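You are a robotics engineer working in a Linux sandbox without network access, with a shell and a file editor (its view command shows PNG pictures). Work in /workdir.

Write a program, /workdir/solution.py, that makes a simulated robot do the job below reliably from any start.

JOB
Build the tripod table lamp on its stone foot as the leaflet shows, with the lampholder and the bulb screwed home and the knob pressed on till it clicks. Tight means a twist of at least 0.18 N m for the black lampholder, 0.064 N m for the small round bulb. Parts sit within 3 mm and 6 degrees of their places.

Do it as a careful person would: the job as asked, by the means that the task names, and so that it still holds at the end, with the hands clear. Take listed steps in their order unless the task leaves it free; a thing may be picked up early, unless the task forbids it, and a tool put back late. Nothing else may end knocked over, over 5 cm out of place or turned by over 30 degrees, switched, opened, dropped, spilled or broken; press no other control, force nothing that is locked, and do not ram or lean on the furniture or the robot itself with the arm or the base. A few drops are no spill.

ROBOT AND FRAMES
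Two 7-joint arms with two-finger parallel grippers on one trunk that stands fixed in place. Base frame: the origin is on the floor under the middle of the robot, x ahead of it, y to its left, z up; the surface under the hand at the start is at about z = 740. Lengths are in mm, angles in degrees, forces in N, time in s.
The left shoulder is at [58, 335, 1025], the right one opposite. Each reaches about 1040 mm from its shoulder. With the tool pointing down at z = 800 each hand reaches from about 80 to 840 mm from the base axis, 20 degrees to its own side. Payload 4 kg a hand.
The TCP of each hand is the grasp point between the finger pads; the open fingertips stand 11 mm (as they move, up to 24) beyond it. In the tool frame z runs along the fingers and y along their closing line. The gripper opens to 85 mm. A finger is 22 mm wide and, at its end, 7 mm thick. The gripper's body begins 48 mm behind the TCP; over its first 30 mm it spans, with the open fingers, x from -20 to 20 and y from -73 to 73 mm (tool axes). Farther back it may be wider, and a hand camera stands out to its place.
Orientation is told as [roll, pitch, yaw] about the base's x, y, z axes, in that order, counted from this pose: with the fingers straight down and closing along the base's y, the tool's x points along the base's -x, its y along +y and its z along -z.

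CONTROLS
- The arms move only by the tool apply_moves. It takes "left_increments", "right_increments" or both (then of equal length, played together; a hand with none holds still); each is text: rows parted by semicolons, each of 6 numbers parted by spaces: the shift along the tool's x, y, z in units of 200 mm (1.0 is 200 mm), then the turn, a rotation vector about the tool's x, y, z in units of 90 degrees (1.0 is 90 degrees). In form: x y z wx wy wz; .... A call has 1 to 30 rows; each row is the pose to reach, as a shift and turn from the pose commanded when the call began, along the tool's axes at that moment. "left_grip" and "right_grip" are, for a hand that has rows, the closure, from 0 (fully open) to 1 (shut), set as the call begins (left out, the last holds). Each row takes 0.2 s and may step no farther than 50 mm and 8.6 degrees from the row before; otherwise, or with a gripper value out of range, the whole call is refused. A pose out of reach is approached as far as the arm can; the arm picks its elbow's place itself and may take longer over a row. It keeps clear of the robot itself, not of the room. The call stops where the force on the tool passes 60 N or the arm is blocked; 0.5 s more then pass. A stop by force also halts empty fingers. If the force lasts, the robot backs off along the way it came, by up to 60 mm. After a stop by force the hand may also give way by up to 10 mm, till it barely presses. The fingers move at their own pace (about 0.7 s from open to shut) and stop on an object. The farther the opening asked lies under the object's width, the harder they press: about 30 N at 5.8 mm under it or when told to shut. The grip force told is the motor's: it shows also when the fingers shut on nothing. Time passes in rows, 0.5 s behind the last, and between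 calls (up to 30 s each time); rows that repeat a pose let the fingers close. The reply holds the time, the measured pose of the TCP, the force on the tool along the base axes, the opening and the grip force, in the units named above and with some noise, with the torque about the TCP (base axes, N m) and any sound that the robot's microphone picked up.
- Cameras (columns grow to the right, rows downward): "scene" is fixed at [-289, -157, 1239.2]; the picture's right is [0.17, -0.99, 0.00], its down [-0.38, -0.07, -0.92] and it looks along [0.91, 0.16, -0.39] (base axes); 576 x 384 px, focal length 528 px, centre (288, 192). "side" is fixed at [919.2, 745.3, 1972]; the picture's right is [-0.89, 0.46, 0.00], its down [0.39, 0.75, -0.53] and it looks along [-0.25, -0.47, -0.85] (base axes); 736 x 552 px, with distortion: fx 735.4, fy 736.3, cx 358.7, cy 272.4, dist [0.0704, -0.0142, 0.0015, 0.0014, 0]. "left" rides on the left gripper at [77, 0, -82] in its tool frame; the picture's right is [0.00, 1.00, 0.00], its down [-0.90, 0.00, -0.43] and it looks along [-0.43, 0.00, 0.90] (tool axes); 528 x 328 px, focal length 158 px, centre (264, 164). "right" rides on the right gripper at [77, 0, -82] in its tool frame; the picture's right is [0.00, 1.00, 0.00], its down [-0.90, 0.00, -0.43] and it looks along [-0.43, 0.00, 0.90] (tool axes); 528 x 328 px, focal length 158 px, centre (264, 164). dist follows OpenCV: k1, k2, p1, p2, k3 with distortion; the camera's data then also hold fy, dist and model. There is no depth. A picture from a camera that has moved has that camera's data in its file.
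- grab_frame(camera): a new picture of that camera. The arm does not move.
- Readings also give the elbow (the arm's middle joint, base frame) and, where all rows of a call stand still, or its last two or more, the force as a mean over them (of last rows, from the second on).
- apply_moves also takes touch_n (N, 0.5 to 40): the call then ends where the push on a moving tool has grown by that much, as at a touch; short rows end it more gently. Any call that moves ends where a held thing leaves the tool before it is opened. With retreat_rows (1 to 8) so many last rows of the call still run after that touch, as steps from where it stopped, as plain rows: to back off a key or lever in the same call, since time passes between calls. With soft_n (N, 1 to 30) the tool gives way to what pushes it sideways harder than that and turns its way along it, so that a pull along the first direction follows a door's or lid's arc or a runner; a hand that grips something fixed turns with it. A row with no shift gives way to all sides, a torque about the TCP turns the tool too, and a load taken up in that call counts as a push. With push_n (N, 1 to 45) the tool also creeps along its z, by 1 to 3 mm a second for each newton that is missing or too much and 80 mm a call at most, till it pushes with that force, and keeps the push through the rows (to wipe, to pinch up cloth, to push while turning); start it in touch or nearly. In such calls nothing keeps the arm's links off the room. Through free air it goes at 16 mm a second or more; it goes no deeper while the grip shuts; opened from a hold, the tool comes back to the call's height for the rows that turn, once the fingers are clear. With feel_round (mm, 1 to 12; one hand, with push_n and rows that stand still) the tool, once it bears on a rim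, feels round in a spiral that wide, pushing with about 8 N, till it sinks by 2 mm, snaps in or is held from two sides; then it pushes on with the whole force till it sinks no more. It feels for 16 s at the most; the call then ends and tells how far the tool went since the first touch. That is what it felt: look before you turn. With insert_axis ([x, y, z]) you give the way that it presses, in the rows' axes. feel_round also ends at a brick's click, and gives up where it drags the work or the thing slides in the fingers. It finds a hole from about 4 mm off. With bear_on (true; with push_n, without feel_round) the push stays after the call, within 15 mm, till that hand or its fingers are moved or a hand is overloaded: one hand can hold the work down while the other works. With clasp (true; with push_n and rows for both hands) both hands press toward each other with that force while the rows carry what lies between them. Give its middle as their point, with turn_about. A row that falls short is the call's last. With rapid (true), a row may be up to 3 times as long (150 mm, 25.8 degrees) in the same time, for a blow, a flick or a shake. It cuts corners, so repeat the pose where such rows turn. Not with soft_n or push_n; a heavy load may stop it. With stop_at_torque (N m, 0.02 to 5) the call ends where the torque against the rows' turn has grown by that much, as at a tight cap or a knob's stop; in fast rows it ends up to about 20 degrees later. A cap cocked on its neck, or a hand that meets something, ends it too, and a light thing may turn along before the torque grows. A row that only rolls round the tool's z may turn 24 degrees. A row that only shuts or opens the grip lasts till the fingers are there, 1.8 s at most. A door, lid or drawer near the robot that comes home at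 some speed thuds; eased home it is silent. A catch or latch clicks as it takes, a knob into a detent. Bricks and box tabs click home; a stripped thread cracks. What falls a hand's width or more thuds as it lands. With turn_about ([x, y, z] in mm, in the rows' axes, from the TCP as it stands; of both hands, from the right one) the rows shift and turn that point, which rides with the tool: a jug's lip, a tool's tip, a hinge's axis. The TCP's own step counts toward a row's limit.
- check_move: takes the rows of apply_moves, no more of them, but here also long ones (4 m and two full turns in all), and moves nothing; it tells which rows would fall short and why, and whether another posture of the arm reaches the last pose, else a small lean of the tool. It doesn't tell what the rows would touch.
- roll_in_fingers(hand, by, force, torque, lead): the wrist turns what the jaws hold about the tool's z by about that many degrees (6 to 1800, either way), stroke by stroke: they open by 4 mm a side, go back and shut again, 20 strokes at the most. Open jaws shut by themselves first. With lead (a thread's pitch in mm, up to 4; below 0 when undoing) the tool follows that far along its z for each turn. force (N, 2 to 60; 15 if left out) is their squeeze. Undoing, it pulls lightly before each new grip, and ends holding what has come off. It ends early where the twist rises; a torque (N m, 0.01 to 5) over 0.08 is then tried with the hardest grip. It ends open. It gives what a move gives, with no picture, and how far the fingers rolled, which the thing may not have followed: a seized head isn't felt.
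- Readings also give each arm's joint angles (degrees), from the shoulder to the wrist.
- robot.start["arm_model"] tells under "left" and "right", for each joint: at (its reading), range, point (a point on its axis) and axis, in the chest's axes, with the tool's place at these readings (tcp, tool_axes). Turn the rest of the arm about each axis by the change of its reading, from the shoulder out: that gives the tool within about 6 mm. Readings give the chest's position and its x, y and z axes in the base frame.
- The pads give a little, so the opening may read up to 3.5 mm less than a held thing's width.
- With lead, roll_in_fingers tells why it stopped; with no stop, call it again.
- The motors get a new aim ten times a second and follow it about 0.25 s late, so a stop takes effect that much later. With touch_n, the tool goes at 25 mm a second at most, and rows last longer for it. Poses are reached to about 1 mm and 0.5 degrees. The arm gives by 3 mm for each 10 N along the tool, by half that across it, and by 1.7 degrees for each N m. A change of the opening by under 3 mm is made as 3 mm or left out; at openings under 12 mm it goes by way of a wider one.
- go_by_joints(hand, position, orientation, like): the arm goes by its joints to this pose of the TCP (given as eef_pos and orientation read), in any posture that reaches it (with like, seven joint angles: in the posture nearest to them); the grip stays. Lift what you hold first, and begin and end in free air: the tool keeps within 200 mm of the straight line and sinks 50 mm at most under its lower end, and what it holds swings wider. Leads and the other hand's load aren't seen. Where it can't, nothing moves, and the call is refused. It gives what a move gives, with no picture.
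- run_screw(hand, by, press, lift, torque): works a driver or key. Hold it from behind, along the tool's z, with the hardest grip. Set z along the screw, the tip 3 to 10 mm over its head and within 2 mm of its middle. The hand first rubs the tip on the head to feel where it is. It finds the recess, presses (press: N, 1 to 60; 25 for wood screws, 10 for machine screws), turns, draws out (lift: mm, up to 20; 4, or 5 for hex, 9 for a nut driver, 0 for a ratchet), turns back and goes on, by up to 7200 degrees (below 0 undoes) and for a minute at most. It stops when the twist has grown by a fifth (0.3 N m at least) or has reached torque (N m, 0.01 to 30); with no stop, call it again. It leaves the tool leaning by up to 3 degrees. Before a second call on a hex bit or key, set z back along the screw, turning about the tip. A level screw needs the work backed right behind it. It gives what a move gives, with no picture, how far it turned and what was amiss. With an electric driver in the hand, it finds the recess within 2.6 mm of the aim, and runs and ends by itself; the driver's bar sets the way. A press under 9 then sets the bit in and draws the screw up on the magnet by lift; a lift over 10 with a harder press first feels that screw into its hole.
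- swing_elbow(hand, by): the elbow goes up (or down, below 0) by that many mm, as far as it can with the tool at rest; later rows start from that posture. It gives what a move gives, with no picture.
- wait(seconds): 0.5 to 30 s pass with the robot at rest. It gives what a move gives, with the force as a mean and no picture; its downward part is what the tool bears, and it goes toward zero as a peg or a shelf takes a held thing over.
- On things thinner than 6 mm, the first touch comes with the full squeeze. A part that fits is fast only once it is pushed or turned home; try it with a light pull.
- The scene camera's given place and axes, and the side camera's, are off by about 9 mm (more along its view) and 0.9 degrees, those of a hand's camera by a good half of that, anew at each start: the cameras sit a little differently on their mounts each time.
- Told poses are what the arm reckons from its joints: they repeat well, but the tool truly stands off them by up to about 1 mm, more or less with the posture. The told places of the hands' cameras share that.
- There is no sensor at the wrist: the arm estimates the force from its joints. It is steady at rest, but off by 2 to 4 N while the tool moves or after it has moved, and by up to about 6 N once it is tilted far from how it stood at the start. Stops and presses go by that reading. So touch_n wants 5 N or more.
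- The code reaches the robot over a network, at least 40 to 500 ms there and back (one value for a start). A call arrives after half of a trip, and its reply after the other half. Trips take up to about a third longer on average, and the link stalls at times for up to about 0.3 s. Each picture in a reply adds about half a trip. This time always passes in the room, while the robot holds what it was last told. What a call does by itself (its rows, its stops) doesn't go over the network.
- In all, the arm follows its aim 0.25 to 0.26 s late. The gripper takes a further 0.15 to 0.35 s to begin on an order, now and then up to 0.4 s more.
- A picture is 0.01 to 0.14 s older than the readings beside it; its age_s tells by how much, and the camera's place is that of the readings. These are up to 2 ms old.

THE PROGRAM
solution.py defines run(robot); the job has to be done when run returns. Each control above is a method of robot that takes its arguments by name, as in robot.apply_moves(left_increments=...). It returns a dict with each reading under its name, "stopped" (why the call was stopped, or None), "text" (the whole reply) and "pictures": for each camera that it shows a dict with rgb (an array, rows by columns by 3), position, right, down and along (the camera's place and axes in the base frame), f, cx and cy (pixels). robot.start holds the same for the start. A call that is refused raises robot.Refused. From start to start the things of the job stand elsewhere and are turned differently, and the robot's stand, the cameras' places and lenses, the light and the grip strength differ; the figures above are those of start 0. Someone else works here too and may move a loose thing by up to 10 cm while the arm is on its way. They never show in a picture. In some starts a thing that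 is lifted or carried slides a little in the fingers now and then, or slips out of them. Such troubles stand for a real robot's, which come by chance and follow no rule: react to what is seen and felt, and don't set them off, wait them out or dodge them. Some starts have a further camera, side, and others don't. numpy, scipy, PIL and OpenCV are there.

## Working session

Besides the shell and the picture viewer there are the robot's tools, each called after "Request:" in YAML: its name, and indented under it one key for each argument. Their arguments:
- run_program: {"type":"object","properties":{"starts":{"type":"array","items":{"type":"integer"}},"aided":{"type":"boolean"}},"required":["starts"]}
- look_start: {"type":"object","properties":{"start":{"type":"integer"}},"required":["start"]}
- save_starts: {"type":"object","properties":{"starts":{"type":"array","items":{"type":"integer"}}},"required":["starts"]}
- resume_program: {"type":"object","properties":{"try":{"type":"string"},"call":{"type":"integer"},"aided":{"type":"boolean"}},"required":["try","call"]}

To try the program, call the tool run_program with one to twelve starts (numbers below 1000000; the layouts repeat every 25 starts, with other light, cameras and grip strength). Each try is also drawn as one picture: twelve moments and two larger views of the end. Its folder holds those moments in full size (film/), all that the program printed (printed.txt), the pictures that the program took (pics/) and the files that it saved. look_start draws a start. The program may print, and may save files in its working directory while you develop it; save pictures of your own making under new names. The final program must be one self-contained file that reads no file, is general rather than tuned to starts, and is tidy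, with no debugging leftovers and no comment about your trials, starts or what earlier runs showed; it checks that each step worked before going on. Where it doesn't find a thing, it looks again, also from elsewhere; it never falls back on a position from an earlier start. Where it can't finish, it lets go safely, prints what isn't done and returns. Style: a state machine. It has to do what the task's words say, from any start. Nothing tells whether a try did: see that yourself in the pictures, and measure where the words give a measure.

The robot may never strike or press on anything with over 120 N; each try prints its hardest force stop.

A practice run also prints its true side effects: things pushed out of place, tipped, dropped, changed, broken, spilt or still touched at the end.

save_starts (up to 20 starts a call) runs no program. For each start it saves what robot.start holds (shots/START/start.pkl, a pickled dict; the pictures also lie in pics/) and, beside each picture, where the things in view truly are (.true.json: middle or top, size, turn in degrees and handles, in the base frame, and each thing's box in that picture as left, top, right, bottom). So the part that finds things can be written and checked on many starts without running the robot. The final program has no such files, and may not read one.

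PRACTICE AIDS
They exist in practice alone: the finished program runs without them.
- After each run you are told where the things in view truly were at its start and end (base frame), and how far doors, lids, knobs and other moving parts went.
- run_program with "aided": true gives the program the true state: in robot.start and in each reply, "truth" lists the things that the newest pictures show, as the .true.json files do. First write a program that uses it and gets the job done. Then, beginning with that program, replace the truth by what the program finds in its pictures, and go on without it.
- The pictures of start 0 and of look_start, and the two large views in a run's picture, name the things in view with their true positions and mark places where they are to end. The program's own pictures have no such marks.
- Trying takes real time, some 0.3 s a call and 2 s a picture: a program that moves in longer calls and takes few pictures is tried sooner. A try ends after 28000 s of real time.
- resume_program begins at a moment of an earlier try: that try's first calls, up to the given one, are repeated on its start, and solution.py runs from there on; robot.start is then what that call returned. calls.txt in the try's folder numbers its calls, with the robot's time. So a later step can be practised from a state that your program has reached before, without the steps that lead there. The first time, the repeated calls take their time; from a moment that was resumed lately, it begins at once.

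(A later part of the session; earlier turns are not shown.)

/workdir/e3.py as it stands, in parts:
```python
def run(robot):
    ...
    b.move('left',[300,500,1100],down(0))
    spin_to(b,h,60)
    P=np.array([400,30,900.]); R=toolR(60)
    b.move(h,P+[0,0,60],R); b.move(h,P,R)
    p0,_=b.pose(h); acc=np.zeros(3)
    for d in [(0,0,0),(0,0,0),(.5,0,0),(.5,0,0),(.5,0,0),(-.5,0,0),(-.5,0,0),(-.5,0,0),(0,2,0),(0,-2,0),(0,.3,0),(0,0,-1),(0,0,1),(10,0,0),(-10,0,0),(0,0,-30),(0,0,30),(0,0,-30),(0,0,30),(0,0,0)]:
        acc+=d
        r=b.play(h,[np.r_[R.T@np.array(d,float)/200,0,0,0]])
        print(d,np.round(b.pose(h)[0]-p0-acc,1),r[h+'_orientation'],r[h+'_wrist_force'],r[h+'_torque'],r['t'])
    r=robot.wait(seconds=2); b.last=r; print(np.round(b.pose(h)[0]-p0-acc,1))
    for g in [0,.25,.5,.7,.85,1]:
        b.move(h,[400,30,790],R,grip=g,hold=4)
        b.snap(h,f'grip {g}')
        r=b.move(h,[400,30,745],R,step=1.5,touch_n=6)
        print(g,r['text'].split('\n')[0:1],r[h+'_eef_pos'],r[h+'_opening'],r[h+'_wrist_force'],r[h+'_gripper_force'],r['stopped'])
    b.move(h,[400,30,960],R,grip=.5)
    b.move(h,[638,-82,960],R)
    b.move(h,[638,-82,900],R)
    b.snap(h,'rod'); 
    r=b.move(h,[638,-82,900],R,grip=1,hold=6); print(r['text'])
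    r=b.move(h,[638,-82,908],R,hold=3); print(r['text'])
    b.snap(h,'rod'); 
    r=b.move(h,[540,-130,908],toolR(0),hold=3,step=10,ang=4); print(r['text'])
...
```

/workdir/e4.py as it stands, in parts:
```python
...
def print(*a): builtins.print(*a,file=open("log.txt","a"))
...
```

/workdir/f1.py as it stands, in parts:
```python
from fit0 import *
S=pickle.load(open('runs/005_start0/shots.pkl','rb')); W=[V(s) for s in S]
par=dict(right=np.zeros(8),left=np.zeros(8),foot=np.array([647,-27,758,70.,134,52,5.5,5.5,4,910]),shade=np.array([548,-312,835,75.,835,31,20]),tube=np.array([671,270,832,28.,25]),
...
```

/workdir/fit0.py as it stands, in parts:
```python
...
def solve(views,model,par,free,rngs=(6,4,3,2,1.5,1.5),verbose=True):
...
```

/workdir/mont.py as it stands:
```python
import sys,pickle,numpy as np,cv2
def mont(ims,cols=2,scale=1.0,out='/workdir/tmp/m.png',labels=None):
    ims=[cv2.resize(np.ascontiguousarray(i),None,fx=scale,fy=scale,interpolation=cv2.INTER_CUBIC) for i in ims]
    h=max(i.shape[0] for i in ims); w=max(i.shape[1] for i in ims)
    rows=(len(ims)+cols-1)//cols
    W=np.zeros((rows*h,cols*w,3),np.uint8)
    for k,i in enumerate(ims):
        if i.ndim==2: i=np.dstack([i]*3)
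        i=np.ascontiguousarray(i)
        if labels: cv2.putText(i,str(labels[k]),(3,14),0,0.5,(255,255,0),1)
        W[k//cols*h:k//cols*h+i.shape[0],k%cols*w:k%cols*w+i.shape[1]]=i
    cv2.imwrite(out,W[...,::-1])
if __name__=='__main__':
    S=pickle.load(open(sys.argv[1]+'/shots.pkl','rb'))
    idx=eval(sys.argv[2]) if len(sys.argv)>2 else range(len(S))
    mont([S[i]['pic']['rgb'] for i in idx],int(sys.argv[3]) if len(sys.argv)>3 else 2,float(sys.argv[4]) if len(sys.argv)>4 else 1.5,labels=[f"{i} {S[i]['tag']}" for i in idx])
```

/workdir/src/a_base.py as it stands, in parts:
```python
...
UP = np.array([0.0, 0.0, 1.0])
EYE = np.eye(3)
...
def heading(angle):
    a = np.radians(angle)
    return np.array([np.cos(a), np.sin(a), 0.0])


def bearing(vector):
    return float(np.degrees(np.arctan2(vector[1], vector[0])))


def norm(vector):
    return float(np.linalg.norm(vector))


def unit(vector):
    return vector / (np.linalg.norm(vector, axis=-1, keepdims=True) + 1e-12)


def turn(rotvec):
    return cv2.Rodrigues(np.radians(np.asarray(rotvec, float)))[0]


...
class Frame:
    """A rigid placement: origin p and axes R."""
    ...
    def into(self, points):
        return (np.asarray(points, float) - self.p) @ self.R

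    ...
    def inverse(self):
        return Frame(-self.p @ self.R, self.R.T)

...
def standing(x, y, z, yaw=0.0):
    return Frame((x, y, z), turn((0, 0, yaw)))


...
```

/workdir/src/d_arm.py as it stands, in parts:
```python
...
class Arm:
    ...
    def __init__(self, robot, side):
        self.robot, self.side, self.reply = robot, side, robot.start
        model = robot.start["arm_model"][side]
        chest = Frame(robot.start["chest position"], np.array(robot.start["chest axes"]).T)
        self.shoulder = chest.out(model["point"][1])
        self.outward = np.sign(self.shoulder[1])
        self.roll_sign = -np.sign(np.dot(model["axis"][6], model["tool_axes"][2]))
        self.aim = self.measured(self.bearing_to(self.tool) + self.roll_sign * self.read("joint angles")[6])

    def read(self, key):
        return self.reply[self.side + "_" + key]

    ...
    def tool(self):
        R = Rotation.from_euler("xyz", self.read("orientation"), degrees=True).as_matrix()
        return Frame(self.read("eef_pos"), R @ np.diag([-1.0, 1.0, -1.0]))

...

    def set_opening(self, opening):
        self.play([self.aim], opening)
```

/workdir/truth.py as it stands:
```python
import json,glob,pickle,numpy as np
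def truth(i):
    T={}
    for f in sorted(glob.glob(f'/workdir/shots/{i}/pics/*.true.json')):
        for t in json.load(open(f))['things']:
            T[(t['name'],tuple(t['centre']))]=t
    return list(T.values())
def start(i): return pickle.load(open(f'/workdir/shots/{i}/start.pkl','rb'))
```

View /workdir/tmp/m.png

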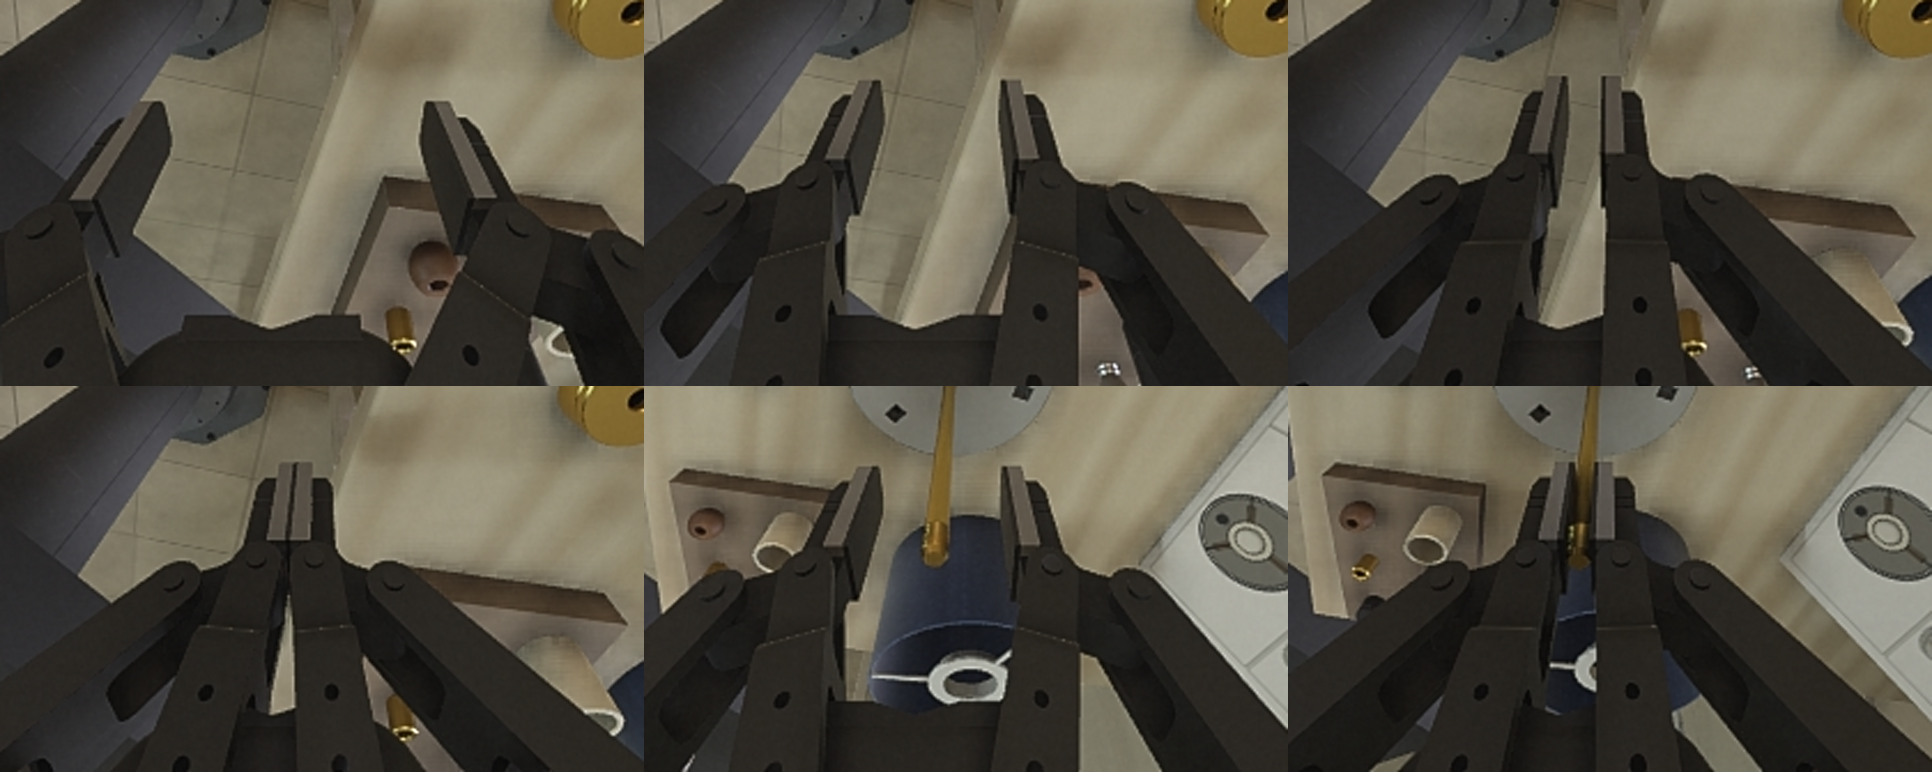

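```bash
cd /workdir; cat > src/b_shapes.py <<'E'


# ---------------------------------------------------------------- shapes

ANY = np.zeros(3)
BRIGHT = unit(np.array([1.0, 1.0, 1.0]))
DARK = -BRIGHT
YELLOW = unit(np.array([0.6, 0.2, -0.8]))


def circle(radius, z, count, centre=(0.0, 0.0)):
    a = (np.arange(count) + 0.5) * 2 * np.pi / count
    return np.column_stack([centre[0] + radius * np.cos(a), centre[1] + radius * np.sin(a), np.full(count, float(z))])


def grid(xs, ys, zs):
    return np.array(list(itertools.product(xs, ys, zs)), float)


def between(a, b, count, margin=0.12):
    a, b = np.asarray(a, float), np.asarray(b, float)
    return a + (b - a) * np.linspace(margin, 1 - margin, count)[:, None]


class Solid:
    """A convex body, for hiding and clearance tests."""

    def __init__(self, corners):
        hull = ConvexHull(corners)
        self.corners = hull.points[hull.vertices]
        self.triangles = hull.points[hull.simplices]
        self.planes = np.unique(np.round(hull.equations, 4), axis=0)

    def distance(self, points):
        return (points @ self.planes[:, :3].T + self.planes[:, 3]).max(axis=-1)

    def hides(self, points, eye, margin):
        start = points @ self.planes[:, :3].T + self.planes[:, 3] - margin
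        rate = (eye - points) @ self.planes[:, :3].T
        cross = -start / np.where(np.abs(rate) < 1e-9, 1e-9, rate)
        return np.where(rate < 0, cross, 0).max(axis=1).clip(0) < np.where(rate >= 0, cross, 1).min(axis=1).clip(None, 1)

    def skin(self, spacing):
        points = []
        for a, b, c in self.triangles:
            n = int(np.ceil(max(norm(b - a), norm(c - a), norm(c - b)) / spacing))
            i, j = np.mgrid[:n + 1, :n + 1].reshape(2, -1) / n
            points.append((a + i[:, None] * (b - a) + j[:, None] * (c - a))[i + j < 1.001])
        points = np.vstack([self.corners] + points)
        return points[np.unique(np.round(points / (spacing * 0.7)), axis=0, return_index=True)[1]]


def drum(radius, low, high, centre=(0.0, 0.0)):
    return Solid(np.vstack([circle(radius, low, 16, centre), circle(radius, high, 16, centre)]))


def slab(outline, half_width):
    """An (x, z) outline drawn out to both sides in y."""
    return Solid([(x, y, z) for x, z in outline for y in (-half_width, half_width)])


class Shape:
    """What a thing looks like: its edges, patches of colour and solids, about the middle of its underside.

    An edge is a function of the eye's place that gives points, their tangents, the way out of the
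    thing, and the step in colour from outside to inside where that is known.
    """

    def __init__(self, radius, height):
        self.radius, self.height = radius, height
        self.edges, self.patches, self.solids = [], [], []
        self.cloud = np.zeros((0, 3))

    def solid(self, solid, spacing=5.0):
        self.solids.append(solid)
        self.cloud = np.vstack([self.cloud, solid.skin(spacing)])
        return self

    def patch(self, colour, points, weight=1.0):
        """Points that have this colour, or with a weight below 0 that have not."""
        self.patches.append((colour, np.asarray(points, float), weight))
        return self

    def rim(self, radius, z, step=ANY, faces=1, hole=False, centre=(0.0, 0.0)):
        points = circle(radius, z, int(np.clip(radius * 1.6, 12, 56)), centre)
        radial = unit(points - (*centre, z))

        def edge(eye):
            seen = np.full(len(points), (eye[2] - z) * faces > 0)
            if not hole:
                seen |= np.sum(unit(eye - points) * radial, axis=1) > 0.1
            return points[seen], np.cross(UP, radial[seen]), radial[seen], step
        self.edges.append(edge)
        return self

    def wall(self, radius, low, high, step=ANY, centre=(0.0, 0.0)):
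        heights = between([0, 0, low], [0, 0, high], int(np.clip((high - low) / 4, 3, 14)))

        def edge(eye):
            to_eye = eye[:2] - centre
            steep = norm(to_eye) < max(1.5 * radius, 0.15 * abs(eye[2] - high))
            half = np.degrees(np.arccos(min(1.0, radius / (norm(to_eye) + 1e-9))))
            out = np.repeat([heading(bearing(to_eye) + s * half) for s in (-1, 1)], len(heights), axis=0)
            points = np.tile(heights, (2, 1)) + out * radius + (*centre, 0)
            seen = np.full(len(out), not steep)
            return points[seen], np.tile(UP, (seen.sum(), 1)), out[seen], step
        self.edges.append(edge)
        return self

    def ball(self, radius, z, step=ANY, squash=1.0, within=(-1e3, 1e3)):
        scale = np.array([1, 1, squash])

        def edge(eye):
            to_eye = (eye - UP * z) / scale
            along, share = unit(to_eye), min(0.9, radius / norm(to_eye))
            a = unit(np.cross(along, (0.6, 0.8, 0.001)))
            out = circle(1, 0, 32) @ np.array([a, np.cross(along, a), along])
            points = (out * np.sqrt(1 - share ** 2) + along * share) * radius * scale + UP * z
            seen = (points[:, 2] > within[0]) & (points[:, 2] < within[1])
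            return points[seen], unit(np.cross(along, out) * scale)[seen], out[seen], step
        self.edges.append(edge)
        return self

    def line(self, a, b, faces, step=ANY, count=None, outline=False):
        """A straight edge between two faces, given by their normals; with outline, only as part of the outline."""
        a, b, faces = np.array(a, float), np.array(b, float), np.array(faces, float)
        points = between(a, b, count or int(np.clip(norm(b - a) / 5, 2, 12)), max(0.1, min(0.3, 3 / norm(b - a))))

        def edge(eye):
            facing = unit(eye - points.mean(axis=0)) @ faces.T
            seen = facing.max() > 0.05 and not (outline and facing.min() > 0.0)
            n = len(points) * bool(seen)
            return points[:n], np.tile(unit(b - a), (n, 1)), np.tile(unit(faces.sum(axis=0)), (n, 1)), step
        self.edges.append(edge)
        return self

    def oblong(self, frame, half_x, half_y, step=ANY, count=None):
        corners = frame.out([(half_x, half_y, 0), (-half_x, half_y, 0), (-half_x, -half_y, 0), (half_x, -half_y, 0)])
        for a, b in zip(corners, np.roll(corners, -1, axis=0)):
            out = unit((a + b) / 2 - frame.p)
            self.line(a, b, [out + 0.01 * UP, 0.02 * out + 0.1 * UP], step, count)
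        return self

    def outline(self, eye):
        found = [edge(eye) for edge in self.edges]
        found = [(p, t, o, np.tile(s, (len(p), 1))) for p, t, o, s in found]
        return [np.vstack(column) for column in zip(*found)]


FOOT_TOP, ROD_TOP, ROD_RADIUS = 20.0, 170.0, 4.0
SOCKET_OUT, SOCKET_DEPTH, SOCKET_ANGLES = 51.5, 14.0, (60.0, 180.0, 300.0)
SHAFT_OUT, SHAFT_TOP = 45.0, 32.0
BOARD_TOP, RACK_TOP = 18.0, 22.0
LEG_HALF = 5.0
LEG_OUTLINE = np.array([(6, 0), (6, 20), (-35, 99), (-35, 114), (-47, 114), (-47, 97), (-6, 17), (-6, 0)], float)
RING_RADIUS = 31.0


def foot_shape():
    s = Shape(70, ROD_TOP).rim(70, FOOT_TOP).wall(3.6, 30, 150, YELLOW)
    for angle in SOCKET_ANGLES:
        s.oblong(standing(*heading(angle)[:2] * SOCKET_OUT, FOOT_TOP, angle), 5.8, 4.8, DARK, 3)
    s.patch("stone", np.vstack([circle(63, FOOT_TOP, 16), circle(32, FOOT_TOP, 8)]))
    s.patch("stone", circle(82, 8, 16), -1)
    return s.solid(drum(70, 0, FOOT_TOP), 8).solid(drum(ROD_RADIUS, FOOT_TOP, ROD_TOP), 4)


def leg_shape():
    s = Shape(6, 114)
    corners = np.insert(LEG_OUTLINE, 1, 0, axis=1)
    sides = np.roll(corners, -1, axis=0) - corners
    normals = unit(np.cross((0, 1, 0), sides))
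    for k, (a, side, normal) in enumerate(zip(corners, sides, normals)):
        for y in (np.array([0, -1.0, 0]), np.array([0, 1.0, 0])):
            s.line(a + y * LEG_HALF, a + side + y * LEG_HALF, [normal, y], outline=k != 3)
        if k in (0, 3, 4, 7):
            s.line(a - (0, LEG_HALF, 0), a + (0, LEG_HALF, 0), [normal, normals[k - 1]], count=4, outline=k in (0, 7))
    s.patch("oak", between((0, 0, 18), (-41, 0, 98), 8))
    for piece in ((0, 1, 6, 7), (1, 2, 5, 6), (2, 3, 4, 5)):
        s.solid(slab(LEG_OUTLINE[list(piece)], LEG_HALF), 4)
    return s


def tray_shape(half_x, half_y, top):
    s = Shape(np.hypot(half_x, half_y), top).oblong(standing(0, 0, top), half_x, half_y)
    for weight, out in ((1, -8), (-1, 12)):
        x, y = half_x + out, half_y + out
        s.patch("wood", np.vstack([grid(np.linspace(-x, x, 5), (-y, y), [top]), grid((-x, x), (-y / 2, 0, y / 2), [top])]), weight)
    return s.solid(Solid(grid((-half_x, half_x), (-half_y, half_y), (0, top))), 8)


def round_shape(radius, height, colour, step=ANY):
    s = Shape(radius, height).rim(radius, height, step).rim(radius, 0, faces=-1).wall(radius, 0, height)
    s.patch(colour, circle(radius + 7, height / 2, 12), -0.7)
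    return s.solid(drum(radius, 0, height), 4 if radius < 25 else 6)


def shade_shape():
    s = Shape(75, 95).rim(75, 93.5).rim(RING_RADIUS, 93, BRIGHT, hole=True).rim(19.8, 93, DARK, hole=True)
    s.patch("white", circle(25.5, 93, 12), 0.5).patch("navy", circle(71, 85, 20)).patch("navy", circle(105, 45, 20), -0.5)
    s.patch("white", circle(48, 93, 12), -0.3)
    return s.solid(drum(75, 0, 95), 8)


def leaflet_shape():
    """The leaflet stands on its lower edge, along y, and leans back toward -x."""
    def face(along, up):
        return np.array([(-u * 0.5, a, u * 0.866) for a in along for u in up])
    s = Shape(230, 265)
    s.patch("white", np.vstack([face(np.linspace(-200, 200, 11), [9]), face((-200, 200), (50, 100, 150, 200, 250))]))
    s.patch("white", np.vstack([grid([14], np.linspace(-200, 200, 11), [0]), face((-226, 226), (15, 50, 100))]), -1)
    s.line((0, -210, 0), (0, 210, 0), [(1, 0, 0.5), (1, 0, -0.5)], BRIGHT)
    for y in (-1, 1):
        s.line((0, 210 * y, 0), (-152, 210 * y, 264), [(0.87, 0, 0.5), (-0.87, y, -0.5)], BRIGHT)
    return s.solid(slab([(0, 0), (-153, 265), (-193, 0)], 210), 12)


def make_shapes():
    shapes = {"foot": foot_shape(), "leg": leg_shape(), "shade": shade_shape(), "leaflet": leaflet_shape(),
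              "board": tray_shape(90, 62.5, BOARD_TOP), "rack": tray_shape(42.5, 62.5, RACK_TOP)}
    shapes["collar"] = round_shape(20.3, 16, "brass").rim(4.2, 16, DARK, hole=True).patch("brass", circle(13, 16, 12))
    shapes["collar"].patch("brass", circle(0.5, 16, 2), -0.2)
    shapes["cup"] = round_shape(31, 13, "brass").rim(4.3, 3, -YELLOW, hole=True).patch("brass", circle(26, 11, 16))
    shapes["cup"].patch("brass", circle(13, 3, 6), 0.3)
    shapes["tube"] = Shape(28, 92).rim(28, 92, BRIGHT).rim(24.6, 92, DARK, hole=True).wall(28, 5, 92).rim(28, 0, faces=-1)
    shapes["tube"].patch("white", circle(26.3, 92, 20)).patch("white", circle(16, 92, 8), -0.4)
    shapes["tube"].patch("opal", circle(12, 50, 8), 0.5).patch("opal", circle(70, 45, 12), -0.5).solid(drum(28, 0, 92), 6)
    shapes["knob"] = round_shape(11, 16, "black", DARK).patch("black", circle(5, 16, 6))
    shapes["holder"] = round_shape(13, 34, "black").patch("black", np.vstack([circle(10, 34, 8), circle(4, 15, 4)]))
    shapes["sleeve"] = round_shape(7.5, 16, "brass").rim(4.2, 16, DARK, hole=True).patch("brass", circle(6, 15, 8))
    shapes["cover"] = round_shape(16.5, 32, "cream", BRIGHT).rim(13.7, 32, DARK, hole=True).patch("cream", circle(15, 32, 12))
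    shapes["bead"] = Shape(13, 16).ball(13, 8, ANY, 0.75, (0, 16)).rim(4.2, 16, DARK, hole=True)
    shapes["bead"].patch("walnut", circle(9, 14, 10)).patch("walnut", circle(19, 8, 12), -0.7).solid(drum(13, 0, 16), 4)
    shapes["bulb"] = Shape(20, 67).ball(20, 47, BRIGHT, 1.0, (36, 70)).patch("white", circle(11, 50, 10))
    shapes["bulb"].patch("white", circle(31, 47, 12), -0.7).solid(drum(7, 0, 28), 4)
    shapes["bulb"].solid(Solid(np.vstack([circle(r, z, 14) for r, z in ((8, 22), (18, 38), (20, 47), (17, 58), (7, 66))])), 4)
    return shapes


SHAPES = make_shapes()


# ---------------------------------------------------------------- the hand

PAD_HALF, PAD_LENGTH, PAD_THICK = 11.0, 37.5, 7.0
CAMERA_MOUNT = Frame((77, 0, -81.5), np.array([[0, 1, 0], [-0.9026, 0, -0.4305], [-0.4305, 0, 0.9026]]).T)
HAND_BODY = [Solid(grid((-20, 20), (-40, 40), (-80, -50))), drum(42, -140, -78), drum(52, -360, -140),
             Solid(grid((48, 108), (-25, 25), (-122, -70))), Solid(grid((-60, 95), (-48, 48), (-200, -120)))]
HANDS = {}


def finger_tip(opening):
    """How far the fingertips stand beyond the TCP."""
    return 10.8 + 0.94 * (np.sqrt(57.1 ** 2 - (opening / 2 - 4.9) ** 2) - 43.0)


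def finger_solids(opening):
    key = int(round(opening))
    if key not in HANDS:
        y, tip, shut = key / 2, finger_tip(key), 1 - key / 85
        pieces = [(PAD_HALF, [(y, tip), (y + PAD_THICK, tip), (y + PAD_THICK, tip - 40), (y, tip - 40)]),
                  (8.5, [(y + 6, tip - 4), (y + 13, tip - 9), (y + 16, tip - 40), (y + 6, tip - 40)]),
                  (14.0, [(y + 1.5, tip - 38), (y + 15, tip - 36), (y + 32, tip - 46), (y + 32, tip - 58), (y + 1.5, tip - 52)]),
                  (19.5, [(y + 1.5, tip - 52), (y + 30, tip - 52), (70 - 7 * shut, -88 + 26 * shut), (40, -95), (7, -78)])]
        HANDS[key] = [Solid([(x, side * a, b) for a, b in outline for x in (-half, half)])
                      for half, outline in pieces for side in (-1, 1)]
    return HANDS[key]


def pads_shape(opening):
    """The edges of the finger pads that stand out against the table."""
    s, tip = Shape(0, 0), finger_tip(opening)
    for side in (-1, 1):
        inner, outer = side * opening / 2, side * (opening / 2 + PAD_THICK)
        s.line((PAD_HALF, inner, tip), (PAD_HALF, outer, tip), [(1, 0, 0), (0, 0, 1)], DARK, 3)
        s.line((PAD_HALF, inner, tip), (-PAD_HALF, inner, tip), [(0, -side, 0), (0, 0, 1)], DARK, 6)
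        s.line((-PAD_HALF, inner, tip), (-PAD_HALF, inner, tip - PAD_LENGTH), [(0, -side, 0), (-1, 0, 0)], DARK, 8)
    return s
E
cat > src/c_vision.py <<'E'


# ---------------------------------------------------------------- seeing

def band(values, low, high, soft):
    return np.clip(np.minimum(values - low, high - values) / soft + 0.5, 0, 1)


# Each colour is a range of lightness, redness and yellowness: logarithms, counted from the table's wood.
COLOURS = {
    "table": ((-0.55, 0.4), (-0.04, 0.04), (-0.08, 0.12)),
    "stone": ((-0.5, 0.3), (-0.14, -0.02), (-0.27, -0.09)),
    "wood": ((-0.85, -0.24), (0.005, 0.11), (-0.07, 0.11)),
    "oak": ((-0.9, 0.25), (0.04, 0.2), (0.09, 0.42)),
    "brass": ((-1.2, 1.0), (-0.1, 0.3), (0.24, 2.0)),
    "navy": ((-3.0, -0.35), (-0.4, 0.0), (-2.0, -0.21)),
    "white": ((-0.08, 1.0), (-0.13, 0.02), (-0.3, -0.07)),
    "opal": ((-1.0, 1.0), (-0.13, 0.0), (-0.28, -0.07)),
    "black": ((-4.0, -0.7), (-0.2, 0.06), (-0.4, -0.05)),
    "cream": ((-0.22, 0.6), (-0.08, 0.04), (-0.13, 0.1)),
    "walnut": ((-1.3, -0.1), (0.11, 0.5), (0.03, 0.33)),
}


class Thing:
    """A thing of the job and where it was last seen."""

    def __init__(self, name, frame, shape=None):
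        self.name, self.frame = name, frame
        self.shape = shape or SHAPES[name.split()[0]]

    @property
    def cloud(self):
        return self.frame.out(self.shape.cloud)


class Mount:
    """How a hand's camera truly sits on its tool, and how far its focal length is off."""

    def __init__(self):
        self.offset = np.zeros(7)
        self.known = False

    @property
    def frame(self):
        return CAMERA_MOUNT * Frame(self.offset[:3], turn(self.offset[3:6]))


class View:
    """A picture of a hand's camera, with the tool's pose at that time."""

    def __init__(self, picture, mount, tool, opening):
        self.mount, self.tool, self.opening = mount, tool, opening
        self.focal, self.centre = picture["f"], np.array([picture["cx"], picture["cy"]]) - 0.5
        self.image = cv2.GaussianBlur(np.asarray(picture["rgb"], np.float32), (0, 0), 0.6)
        self.size = np.array(self.image.shape[1::-1])
        self.maps = {}
        self.tones = self.relative_tones()

    def relative_tones(self):
        logs = np.log(self.image + 4)
        tones = np.dstack([logs.mean(axis=2), logs[..., 0] - logs[..., 1], logs[..., :2].mean(axis=2) - logs[..., 2]])
        upper = tones[:self.size[1] * 3 // 5].reshape(-1, 3)
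        lit = upper[upper[:, 0] > np.percentile(upper[:, 0], 35)]
        wooden = lit[lit[:, 2] > np.percentile(lit[:, 2], 90) - 0.12]
        return tones - np.median(wooden, axis=0) + (0.05, 0, 0)

    @property
    def camera(self):
        return self.tool * self.mount.frame

    def project(self, points):
        """Pixels and depths of points in the base frame."""
        local = self.camera.into(points)
        depth = local[..., 2]
        return local[..., :2] / np.maximum(depth, 3)[..., None] * (self.focal + self.mount.offset[6]) + self.centre, depth

    def inside(self, pixels, depth, border=3):
        return np.all((pixels > border) & (pixels < self.size - 1 - border), axis=-1) & (depth > 25)

    def colour(self, name):
        if name not in self.maps:
            bands = [band(self.tones[..., i], *COLOURS[name][i], soft) for i, soft in enumerate((0.2, 0.04, 0.06))]
            self.maps[name] = np.prod(bands, axis=0)
            if name == "brass":
                self.maps[name] = np.maximum(self.maps[name], band(self.tones[..., 0], 0.42, 2, 0.1) * (self.tones[..., 2] > -0.12))
        return self.maps[name]

    def clear(self):
        """Where the picture is not covered by the hand."""
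        if "clear" not in self.maps:
            mask = np.ones(self.image.shape[:2], np.uint8)
            for solid in finger_solids(self.opening) + HAND_BODY[:1]:
                pixels = self.project(self.tool.out(solid.corners))[0].clip(-3000, 3000)
                cv2.fillConvexPoly(mask, cv2.convexHull(pixels.astype(np.int32)), 0)
            self.maps["clear"] = cv2.erode(mask, np.ones((3, 3), np.uint8), iterations=2 if self.mount.known else 7)
        return self.maps["clear"]

    def sample(self, name, points):
        """The share of a colour at these points, and whether they are in view."""
        pixels, depth = self.project(points)
        u, v = np.moveaxis(np.round(pixels.clip(0, self.size - 1)).astype(int), -1, 0)
        return self.colour(name)[v, u], self.inside(pixels, depth) & (self.clear()[v, u] > 0)

    def hidden(self, points, others):
        eye = self.camera.p
        hidden = np.zeros(len(points), bool)
        for solid in finger_solids(self.opening) + HAND_BODY[:1]:
            hidden |= solid.hides(self.tool.into(points), self.tool.into(eye), 1.5 if self.mount.known else 5)
        for other in others:
            local, local_eye = other.frame.into(points), other.frame.into(eye)
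            for solid in other.shape.solids:
                hidden |= solid.hides(local, local_eye, 1.0) & (solid.distance(local) > 1.2)
        return hidden

    def edges(self, thing, reach, others=()):
        """Looks for a thing's edges near where they should be.

        Gives the model's points, their normals in the picture, how far along these the edges lie, and their strength.
        """
        frame = thing.frame
        points, tangents, outward, steps = thing.shape.outline(frame.into(self.camera.p))
        points, tangents, outward = frame.out(points), tangents @ frame.R.T, outward @ frame.R.T
        pixels, depth = self.project(points)
        along = self.project(points + tangents * 0.5)[0] - pixels
        keep = self.inside(pixels, depth) & (np.linalg.norm(along, axis=1) > 0.1 * self.focal / np.maximum(depth, 1))
        if thing.name != "pads":
            keep &= ~self.hidden(points, [other for other in others if other is not thing])
        if not keep.any():
            return np.zeros((0, 3)), np.zeros((0, 2)), np.zeros(0), np.zeros(0)
        points, pixels, along, outward, steps = points[keep], pixels[keep], unit(along[keep]), outward[keep], steps[keep]
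        normals = along[:, ::-1] * (1, -1)
        normals *= np.where(np.sum((self.project(points + outward * 0.5)[0] - pixels) * normals, axis=1) < 0, -1, 1)[:, None]
        offsets = np.arange(-reach - 1, reach + 1.01, 0.25)
        profile = 0
        for slide in (-0.7, 0, 0.7):
            at = (pixels[:, None] + normals[:, None] * offsets[:, None] + along[:, None] * slide).astype(np.float32)
            profile = profile + cv2.remap(self.image, at[..., 0], at[..., 1], cv2.INTER_CUBIC, borderMode=cv2.BORDER_REPLICATE) / 3
        change, offsets = profile[:, :-4] - profile[:, 4:], offsets[2:-2]
        size = np.linalg.norm(change, axis=2)
        agree = np.einsum("nkc,nc->nk", change, steps) / (size + 1e-6)
        size = size * np.where(steps.any(axis=1)[:, None], np.clip(0.3 + 2 * agree, 0.15, 1), 1)
        peaks = (size[:, 1:-1] >= size[:, 2:]) & (size[:, 1:-1] > size[:, :-2])
        merit = peaks * size[:, 1:-1] ** 0.7 * np.exp(-0.5 * (offsets[1:-1] / reach) ** 2)
        rows, best = np.arange(len(points)), merit.argmax(axis=1) + 1
        before, peak, after = size[rows, best - 1], size[rows, best], size[rows, best + 1]
        shift = offsets[best] + 0.125 * (before - after) / np.minimum(before - 2 * peak + after, -1e-6)
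        found = merit.max(axis=1) > 0
        return points, normals, np.where(found, shift, 0), np.where(found, peak, 0)

    def pulls(self, points, normals):
        """How far each edge moves along its normal in the picture for a shift of its point, and for the focal length."""
        camera = self.camera
        local = camera.into(points)
        across = np.sum(local[:, :2] * normals, axis=1) / local[:, 2]
        return (np.column_stack([normals, -across]) * (self.focal / local[:, 2:])) @ camera.R.T, across


ON_TABLE = (30, 30, 0, 0, 0, 0)
ON_TABLE_TURNING = (30, 30, 0, 0, 0, 30)
MOUNT_SPREAD = np.array([4, 4, 4, 0.5, 0.5, 0.5, 0.8])
EDGE_NOISE = 0.45


def fit(views, freedom, reaches, others=(), axes=EYE, mounts=(), pivot=None):
    """Moves things until their edges lie on those in the pictures.

    freedom maps each thing to the spread of its shift along, and turn about, the given axes.
    The mounts that are named are adjusted too, and then the finger pads count as well.
    """
    things, mounts = list(freedom), list(mounts)
    spread = np.concatenate([np.array(freedom[t], float) for t in things] + [MOUNT_SPREAD for _ in mounts]
                            + [np.full(3, 0.35 if mounts else 0.0) for _ in views])
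    state = np.zeros(len(spread))
    first_mount, first_view = 6 * len(things), 6 * len(things) + 7 * len(mounts)
    for k, mount in enumerate(mounts):
        state[first_mount + 7 * k:first_mount + 7 * k + 7] = mount.offset
    centres = [t.frame.p.copy() if pivot is None else t.frame.out(pivot) for t in things]
    free = spread > 0
    for reach in reaches:
        blocks, misses, weights = [], [], []
        for v, view in enumerate(views):
            pads = [Thing("pads", view.tool, pads_shape(view.opening))] if view.mount in mounts and view.opening > 40 else []
            for k, thing in enumerate(things + pads):
                points, normals, shift, strength = view.edges(thing, reach, others)
                pull, across = view.pulls(points, normals)
                block = np.zeros((len(points), len(spread)))
                if k < len(things):
                    block[:, 6 * k:6 * k + 6] = np.hstack([pull @ axes, np.radians(np.cross(points - centres[k], pull)) @ axes])
                    block[:, first_view + 3 * v:first_view + 3 * v + 3] = -pull
                    shift = shift + pull @ state[first_view + 3 * v:first_view + 3 * v + 3]
                if view.mount in mounts:
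                    camera, m = view.camera, first_mount + 7 * mounts.index(view.mount)
                    swing = np.radians(np.cross(points - camera.p, pull))
                    block[:, m:m + 7] = np.column_stack([-pull @ camera.R, -swing @ camera.R, across])
                blocks.append(block)
                misses.append(shift)
                weights.append(np.clip((strength - 2) / 14, 0, 1) / EDGE_NOISE ** 2)
        if not blocks:
            return
        block, miss, weight = np.vstack(blocks)[:, free], np.concatenate(misses), np.concatenate(weights)
        move, prior = np.zeros(free.sum()), 1 / spread[free] ** 2
        for _ in range(6):
            robust = weight / (1 + ((miss - block @ move) / max(0.35, reach / 4)) ** 2)
            move = np.linalg.solve(block.T @ (block * robust[:, None]) + np.diag(prior), block.T @ (robust * miss) - prior * state[free])
        step = np.zeros(len(spread))
        step[free] = move
        state += step
        for k, thing in enumerate(things):
            shift, spin = axes @ step[6 * k:6 * k + 3], turn(axes @ step[6 * k + 3:6 * k + 6])
            thing.frame = Frame(centres[k] + shift + spin @ (thing.frame.p - centres[k]), spin @ thing.frame.R)
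            centres[k] = centres[k] + shift
        for k, mount in enumerate(mounts):
            mount.offset = state[first_mount + 7 * k:first_mount + 7 * k + 7].copy()


def support(views, thing, others=(), slack=1.0):
    """The share of a thing's edges that the pictures show where they should be, and how many were in view."""
    hits = []
    for view in views:
        _, _, shift, strength = view.edges(thing, slack + 0.5, others)
        hits.append((np.abs(shift) < slack) * np.clip((strength - 4) / 5, 0, 1))
    hits = np.concatenate(hits)
    return (float(hits.mean()) if len(hits) else 0.0), len(hits)


def likeness(views, shape, places, axes=EYE, patches=None):
    """How well the colours in the pictures agree with the shape standing at each of these places."""
    score, scale = np.zeros(len(places)), 0.0
    for colour, points, weight in patches or shape.patches:
        at = places[:, None] + points @ axes.T
        total, count = np.zeros(len(places)), np.zeros(len(places))
        for view in views:
            share, seen = view.sample(colour, at)
            trust = seen * np.minimum(1.0, 400 / np.linalg.norm(places - view.camera.p, axis=1))[:, None] ** 3
            total += (share * trust).sum(axis=1)
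            count += trust.sum(axis=1)
        score += weight * total / (count + 0.12 * len(points))
        scale += max(weight, 0)
    return score / scale


def scan(views, name, places, yaws=(0.0,), count=4, lean=EYE):
    """The likeliest placements of a shape among these places, by colour: (likeness, frame) with the best first."""
    shape = SHAPES[name]
    found = []
    for yaw in yaws:
        axes = turn((0, 0, yaw)) @ lean
        colour, points, _ = next(patch for patch in shape.patches if patch[2] > 0)
        rough = likeness(views, shape, places, axes, [(colour, points[::max(1, len(points) // 4)], 1.0)])
        likely = places[np.argsort(-rough)[:4000]]
        scores = likeness(views, shape, likely, axes)
        found += [(scores[i], Frame(likely[i], axes)) for i in np.argsort(-scores)[:300]]
    best = []
    for score, frame in sorted(found, key=lambda entry: -entry[0]):
        if all(norm(frame.p - other.p) > 0.6 * max(shape.radius, 15) for _, other in best):
            best.append((float(score), frame))
            if len(best) == count:
                break
    return best


def area(centre, half, spacing, z):
    steps = np.arange(-(half // spacing), half // spacing + 1) * spacing
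    x, y = np.meshgrid(centre[0] + steps, centre[1] + steps)
    return np.column_stack([x.ravel(), y.ravel(), np.full(x.size, float(z))])
E
cat > dev.py <<'E'
import pickle,glob,time,sys,os,json
src=''.join(open(f).read() for f in sorted(glob.glob('/workdir/src/*.py')))
exec(compile(src,'all','exec'))
from mont import mont
from truth import truth,start
np.set_printoptions(precision=2,suppress=True,linewidth=160)
def toolof(r,h): return Frame(r[h+'_eef_pos'],Rotation.from_euler('xyz',r[h+'_orientation'],degrees=True).as_matrix()@np.diag([-1.,1,-1]))
def camtool(p):
    u,_,vt=np.linalg.svd(np.array([p['right'],p['down'],p['along']]).T)
    return Frame(p['position'],u@vt)*CAMERA_MOUNT.inverse()
def load(run,M=None,usecam=False):
    M=M or {'left':Mount(),'right':Mount()}; W=[]
    for s in pickle.load(open(run+'/shots.pkl','rb')):
        h=s['cam']
        if 'last' in s: v=View(s['pic'],M[h],camtool(s['pic']) if usecam else toolof(s['last'],h),s['last'][h+'_opening'])
        else: v=View(s['pic'],M[h],camtool(s['pic']),s['opening'])
        v.rgb=s['pic']['rgb']; v.side=h; W.append(v)
    return W,M
def overlay(v,things,sc=3,box=None,others=(),around=None,half=70):
    im=cv2.resize(np.clip(v.image,0,255).astype(np.uint8),None,fx=sc,fy=sc,interpolation=cv2.INTER_CUBIC)
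    for t in things:
        P,n,s,g=v.edges(t,1.5,others)
        for u,a,b in zip((v.project(P)[0]+.5)*sc-.5,s,g):
            cv2.circle(im,(int(round(u[0])),int(round(u[1]))),1,(0,255,0) if abs(a)<1 and b>6 else (255,0,255),-1)
    if around is not None:
        u=np.clip(v.project(np.array(around,float))[0],half,v.size-half).astype(int); box=(u[0]-half,u[1]-half,u[0]+half,u[1]+half)
    if box: im=im[box[1]*sc:box[3]*sc,box[0]*sc:box[2]*sc]
    return im
E
cat > g1.py <<'E'
from dev import *
def scene():
    T=[Thing('foot',standing(647,-27,740,44)),Thing('shade',standing(548,-312,740)),Thing('tube',standing(671,270,740)),Thing('collar',standing(569,122,740)),Thing('cup',standing(772,346,740)),Thing('board',standing(387,-72,740,-134)),Thing('rack',standing(702,125,740,-130))]
    B=T[5].frame
    for n,x,y,z in [('knob',60,-32,18),('sleeve',0,-32,18),('bead',-60,-32,18),('bulb',60,32,6),('holder',0,32,18),('cover',-60,32,18)]: T.append(Thing(n,B*standing(x,y,z)))
    return T
def calib(usecam=False,pads=True):
    W,M=load('runs/005_start0',usecam=usecam); W=W[:27]; T=scene()
    if not pads:
        for v in W: v.opening_=v.opening
        import dev; old=dev.pads_shape
        dev.pads_shape=lambda o: Shape(0,0).rim(1,1000)
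    fr={t:(30,30,3,0,0,30 if t.name in('foot','board','rack') else 0) for t in T}
    fit(W,fr,(5,3,2),T,mounts=list(M.values()))
    for m in M.values(): m.known=True
    fit(W,fr,(2,1.5,1.5,1.5),T,mounts=list(M.values()))
    if not pads: dev.pads_shape=old
    return W,M,T
if __name__=='__main__':
  for usecam,pads in((True,False),(False,False),(False,True)):
    t0=time.time(); W,M,T=calib(usecam,pads)
    print(usecam,pads,time.time()-t0,{h:m.offset for h,m in M.items()})
    for t in T:
        e=[v.edges(t,1.5,T) for v in W]; s=np.concatenate([x[2][x[3]>8] for x in e])
        print('  ',t.name,t.frame.p,round(t.frame.yaw,2),np.round(support(W,t,T)[0],2),'bias',np.median(s).round(2),'mad',np.median(abs(s-np.median(s))).round(2))
    for h in M:
        e=np.array([v.edges(Thing('pads',v.tool,pads_shape(v.opening)),3)[2] for v in W if v.side==h]); print(h,np.median(e,0))
  mont([overlay(W[i],T+[Thing('pads',W[i].tool,pads_shape(85.3))],3,(114,20,414,270),T) for i in (6,8,13,24)],2)
E
python3 g1.py
```

```text
True False 4.763880014419556 {'left': array([ 0.77,  1.65, -2.04, -0.01, -0.04,  0.13, -0.21]), 'right': array([0.46, 0.23, 3.11, 0.47, 0.27, 0.1 , 0.09])}
   foot [647.56 -26.91 739.49] 43.61 0.83 bias -0.15 mad 0.4
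   shade [ 548.02 -312.01  739.62] 0.0 0.88 bias 0.08 mad 0.25
   tube [670.54 271.64 739.83] 0.0 0.89 bias 0.0 mad 0.42
   collar [569.39 122.45 739.41] 0.0 0.93 bias -0.12 mad 0.34
   cup [772.93 349.42 737.53] 0.0 0.75 bias -0.24 mad 0.39
   board [386.46 -72.22 738.88] -133.89 0.94 bias 0.09 mad 0.21
   rack [702.55 126.18 739.09] -129.77 0.88 bias 0.02 mad 0.31
   knob [321.5  -93.47 755.39] -134.0 0.69 bias -0.29 mad 0.38
   sleeve [363.33 -50.18 756.3 ] -134.0 0.89 bias -0.2 mad 0.36
   bead [404.91  -6.83 757.05] -134.0 0.92 bias 0.05 mad 0.26
   bulb [ 367.83 -138.06  745.19] -134.0 0.96 bias 0.09 mad 0.2
   holder [409.29 -94.58 756.34] -134.0 0.81 bias -0.51 mad 0.36
   cover [451.18 -51.26 757.04] -134.0 0.93 bias -0.04 mad 0.29
left [-3.34 -1.79 -3.12 -0.98 -0.66 -0.55 -0.57 -0.68 -0.63 -0.63 -0.46 -0.43 -0.42 -0.32 -0.47 -0.45 -0.41 -3.21 -3.19 -2.91 -0.87 -0.61 -0.72 -0.69 -0.53 -0.87
 -0.82 -0.59 -0.76 -0.78 -0.79 -0.72 -0.74 -0.73]
right [-2.15 -2.02 -1.93  0.34  0.71  0.56  0.58  0.68  0.15 -0.13 -0.08 -0.09 -0.1  -0.08 -0.01 -0.08 -0.11 -2.22 -2.24 -2.08 -0.12  0.05 -0.   -0.09  0.04 -0.56
 -0.75 -0.73 -0.89 -0.85 -0.93 -0.85 -0.8  -0.86]
False False 4.90391206741333 {'left': array([ 1.12,  1.95, -1.76,  0.03, -0.12,  0.17, -0.27]), 'right': array([0.27, 0.42, 2.86, 0.47, 0.26, 0.15, 0.31])}
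   foot [647.76 -26.83 740.03] 43.61 0.83 bias -0.18 mad 0.38
   shade [ 548.28 -311.58  740.3 ] 0.0 0.87 bias 0.02 mad 0.32
   tube [670.79 271.4  739.98] 0.0 0.88 bias 0.04 mad 0.4
   collar [569.66 122.38 739.68] 0.0 0.96 bias -0.17 mad 0.29
   cup [773.27 349.51 737.17] 0.0 0.78 bias -0.28 mad 0.48
   board [386.86 -72.05 739.35] -133.9 0.94 bias 0.05 mad 0.25
   rack [702.81 126.03 739.43] -129.75 0.88 bias 0.05 mad 0.24
   knob [322.04 -93.14 756.02] -134.0 0.73 bias -0.37 mad 0.31
   sleeve [363.86 -49.95 756.86] -134.0 0.89 bias -0.2 mad 0.37
   bead [405.36  -6.65 757.5 ] -134.0 0.91 bias 0.02 mad 0.23
   bulb [ 368.29 -137.68  745.78] -134.0 0.96 bias 0.06 mad 0.2
   holder [409.7  -94.25 756.88] -134.0 0.83 bias -0.5 mad 0.32
   cover [451.64 -50.98 757.48] -134.0 0.93 bias -0.04 mad 0.28
left [ 1.51  0.62 -1.78 -0.57 -0.33 -0.28 -0.39 -0.35 -0.34 -0.24 -0.13 -0.05  0.03  0.16  0.01  0.05  0.18  1.44  0.56 -3.21 -1.17 -0.77 -0.91 -0.79 -0.73 -1.
 -0.81 -0.63 -0.88 -0.8  -0.83 -0.68 -0.74 -0.74]
right [-2.4  -2.31 -2.15 -0.07  0.3   0.17  0.22  0.27 -0.14 -0.38 -0.34 -0.32 -0.42 -0.39 -0.29 -0.39 -0.46 -2.6  -2.59 -2.47  0.01  0.25  0.1   0.13  0.26 -0.3
 -0.41 -0.37 -0.37 -0.38 -0.45 -0.37 -0.32 -0.46]
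False True 5.258965730667114 {'left': array([ 0.81,  2.09, -0.51,  0.07, -0.09,  0.18, -0.76]), 'right': array([0.27, 0.94, 3.01, 0.5 , 0.26, 0.15, 0.22])}
   foot [647.83 -26.86 740.03] 43.6 0.82 bias -0.2 mad 0.4
   shade [ 548.34 -311.64  740.28] 0.0 0.87 bias 0.0 mad 0.34
   tube [670.8  271.14 740.04] 0.0 0.82 bias -0.0 mad 0.4
   collar [569.73 122.34 739.75] 0.0 0.93 bias -0.18 mad 0.32
   cup [773.28 349.48 737.28] 0.0 0.77 bias -0.26 mad 0.49
   board [386.92 -72.07 739.36] -133.88 0.94 bias 0.07 mad 0.26
   rack [702.84 125.98 739.46] -129.73 0.87 bias 0.06 mad 0.26
   knob [322.14 -93.19 756.08] -134.0 0.68 bias -0.33 mad 0.38
   sleeve [363.9  -49.98 756.86] -134.0 0.86 bias -0.23 mad 0.4
   bead [405.42  -6.7  757.51] -134.0 0.91 bias 0.02 mad 0.28
   bulb [ 368.35 -137.7   745.83] -134.0 0.97 bias 0.08 mad 0.29
   holder [409.79 -94.4  756.85] -134.0 0.78 bias -0.52 mad 0.37
   cover [451.68 -51.02 757.51] -134.0 0.93 bias -0.05 mad 0.35
left [ 1.48 -0.28 -3.19 -0.48 -0.18 -0.12 -0.18 -0.21 -0.19 -0.11 -0.09 -0.03  0.02  0.2   0.01 -0.01  0.16  0.43 -3.27 -3.07 -0.35  0.14 -0.09 -0.07  0.05 -0.23
 -0.28 -0.19 -0.11 -0.18 -0.12 -0.13 -0.05 -0.1 ]
right [-3.04 -2.95 -2.81 -0.29  0.14  0.05  0.21  0.17 -0.14 -0.15 -0.09  0.   -0.07 -0.02  0.06 -0.09 -0.04 -3.24 -3.25 -3.09 -0.11  0.19  0.03  0.12  0.23 -0.19
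 -0.11 -0.02 -0.08 -0.07 -0.05 -0.    0.06 -0.04]
```

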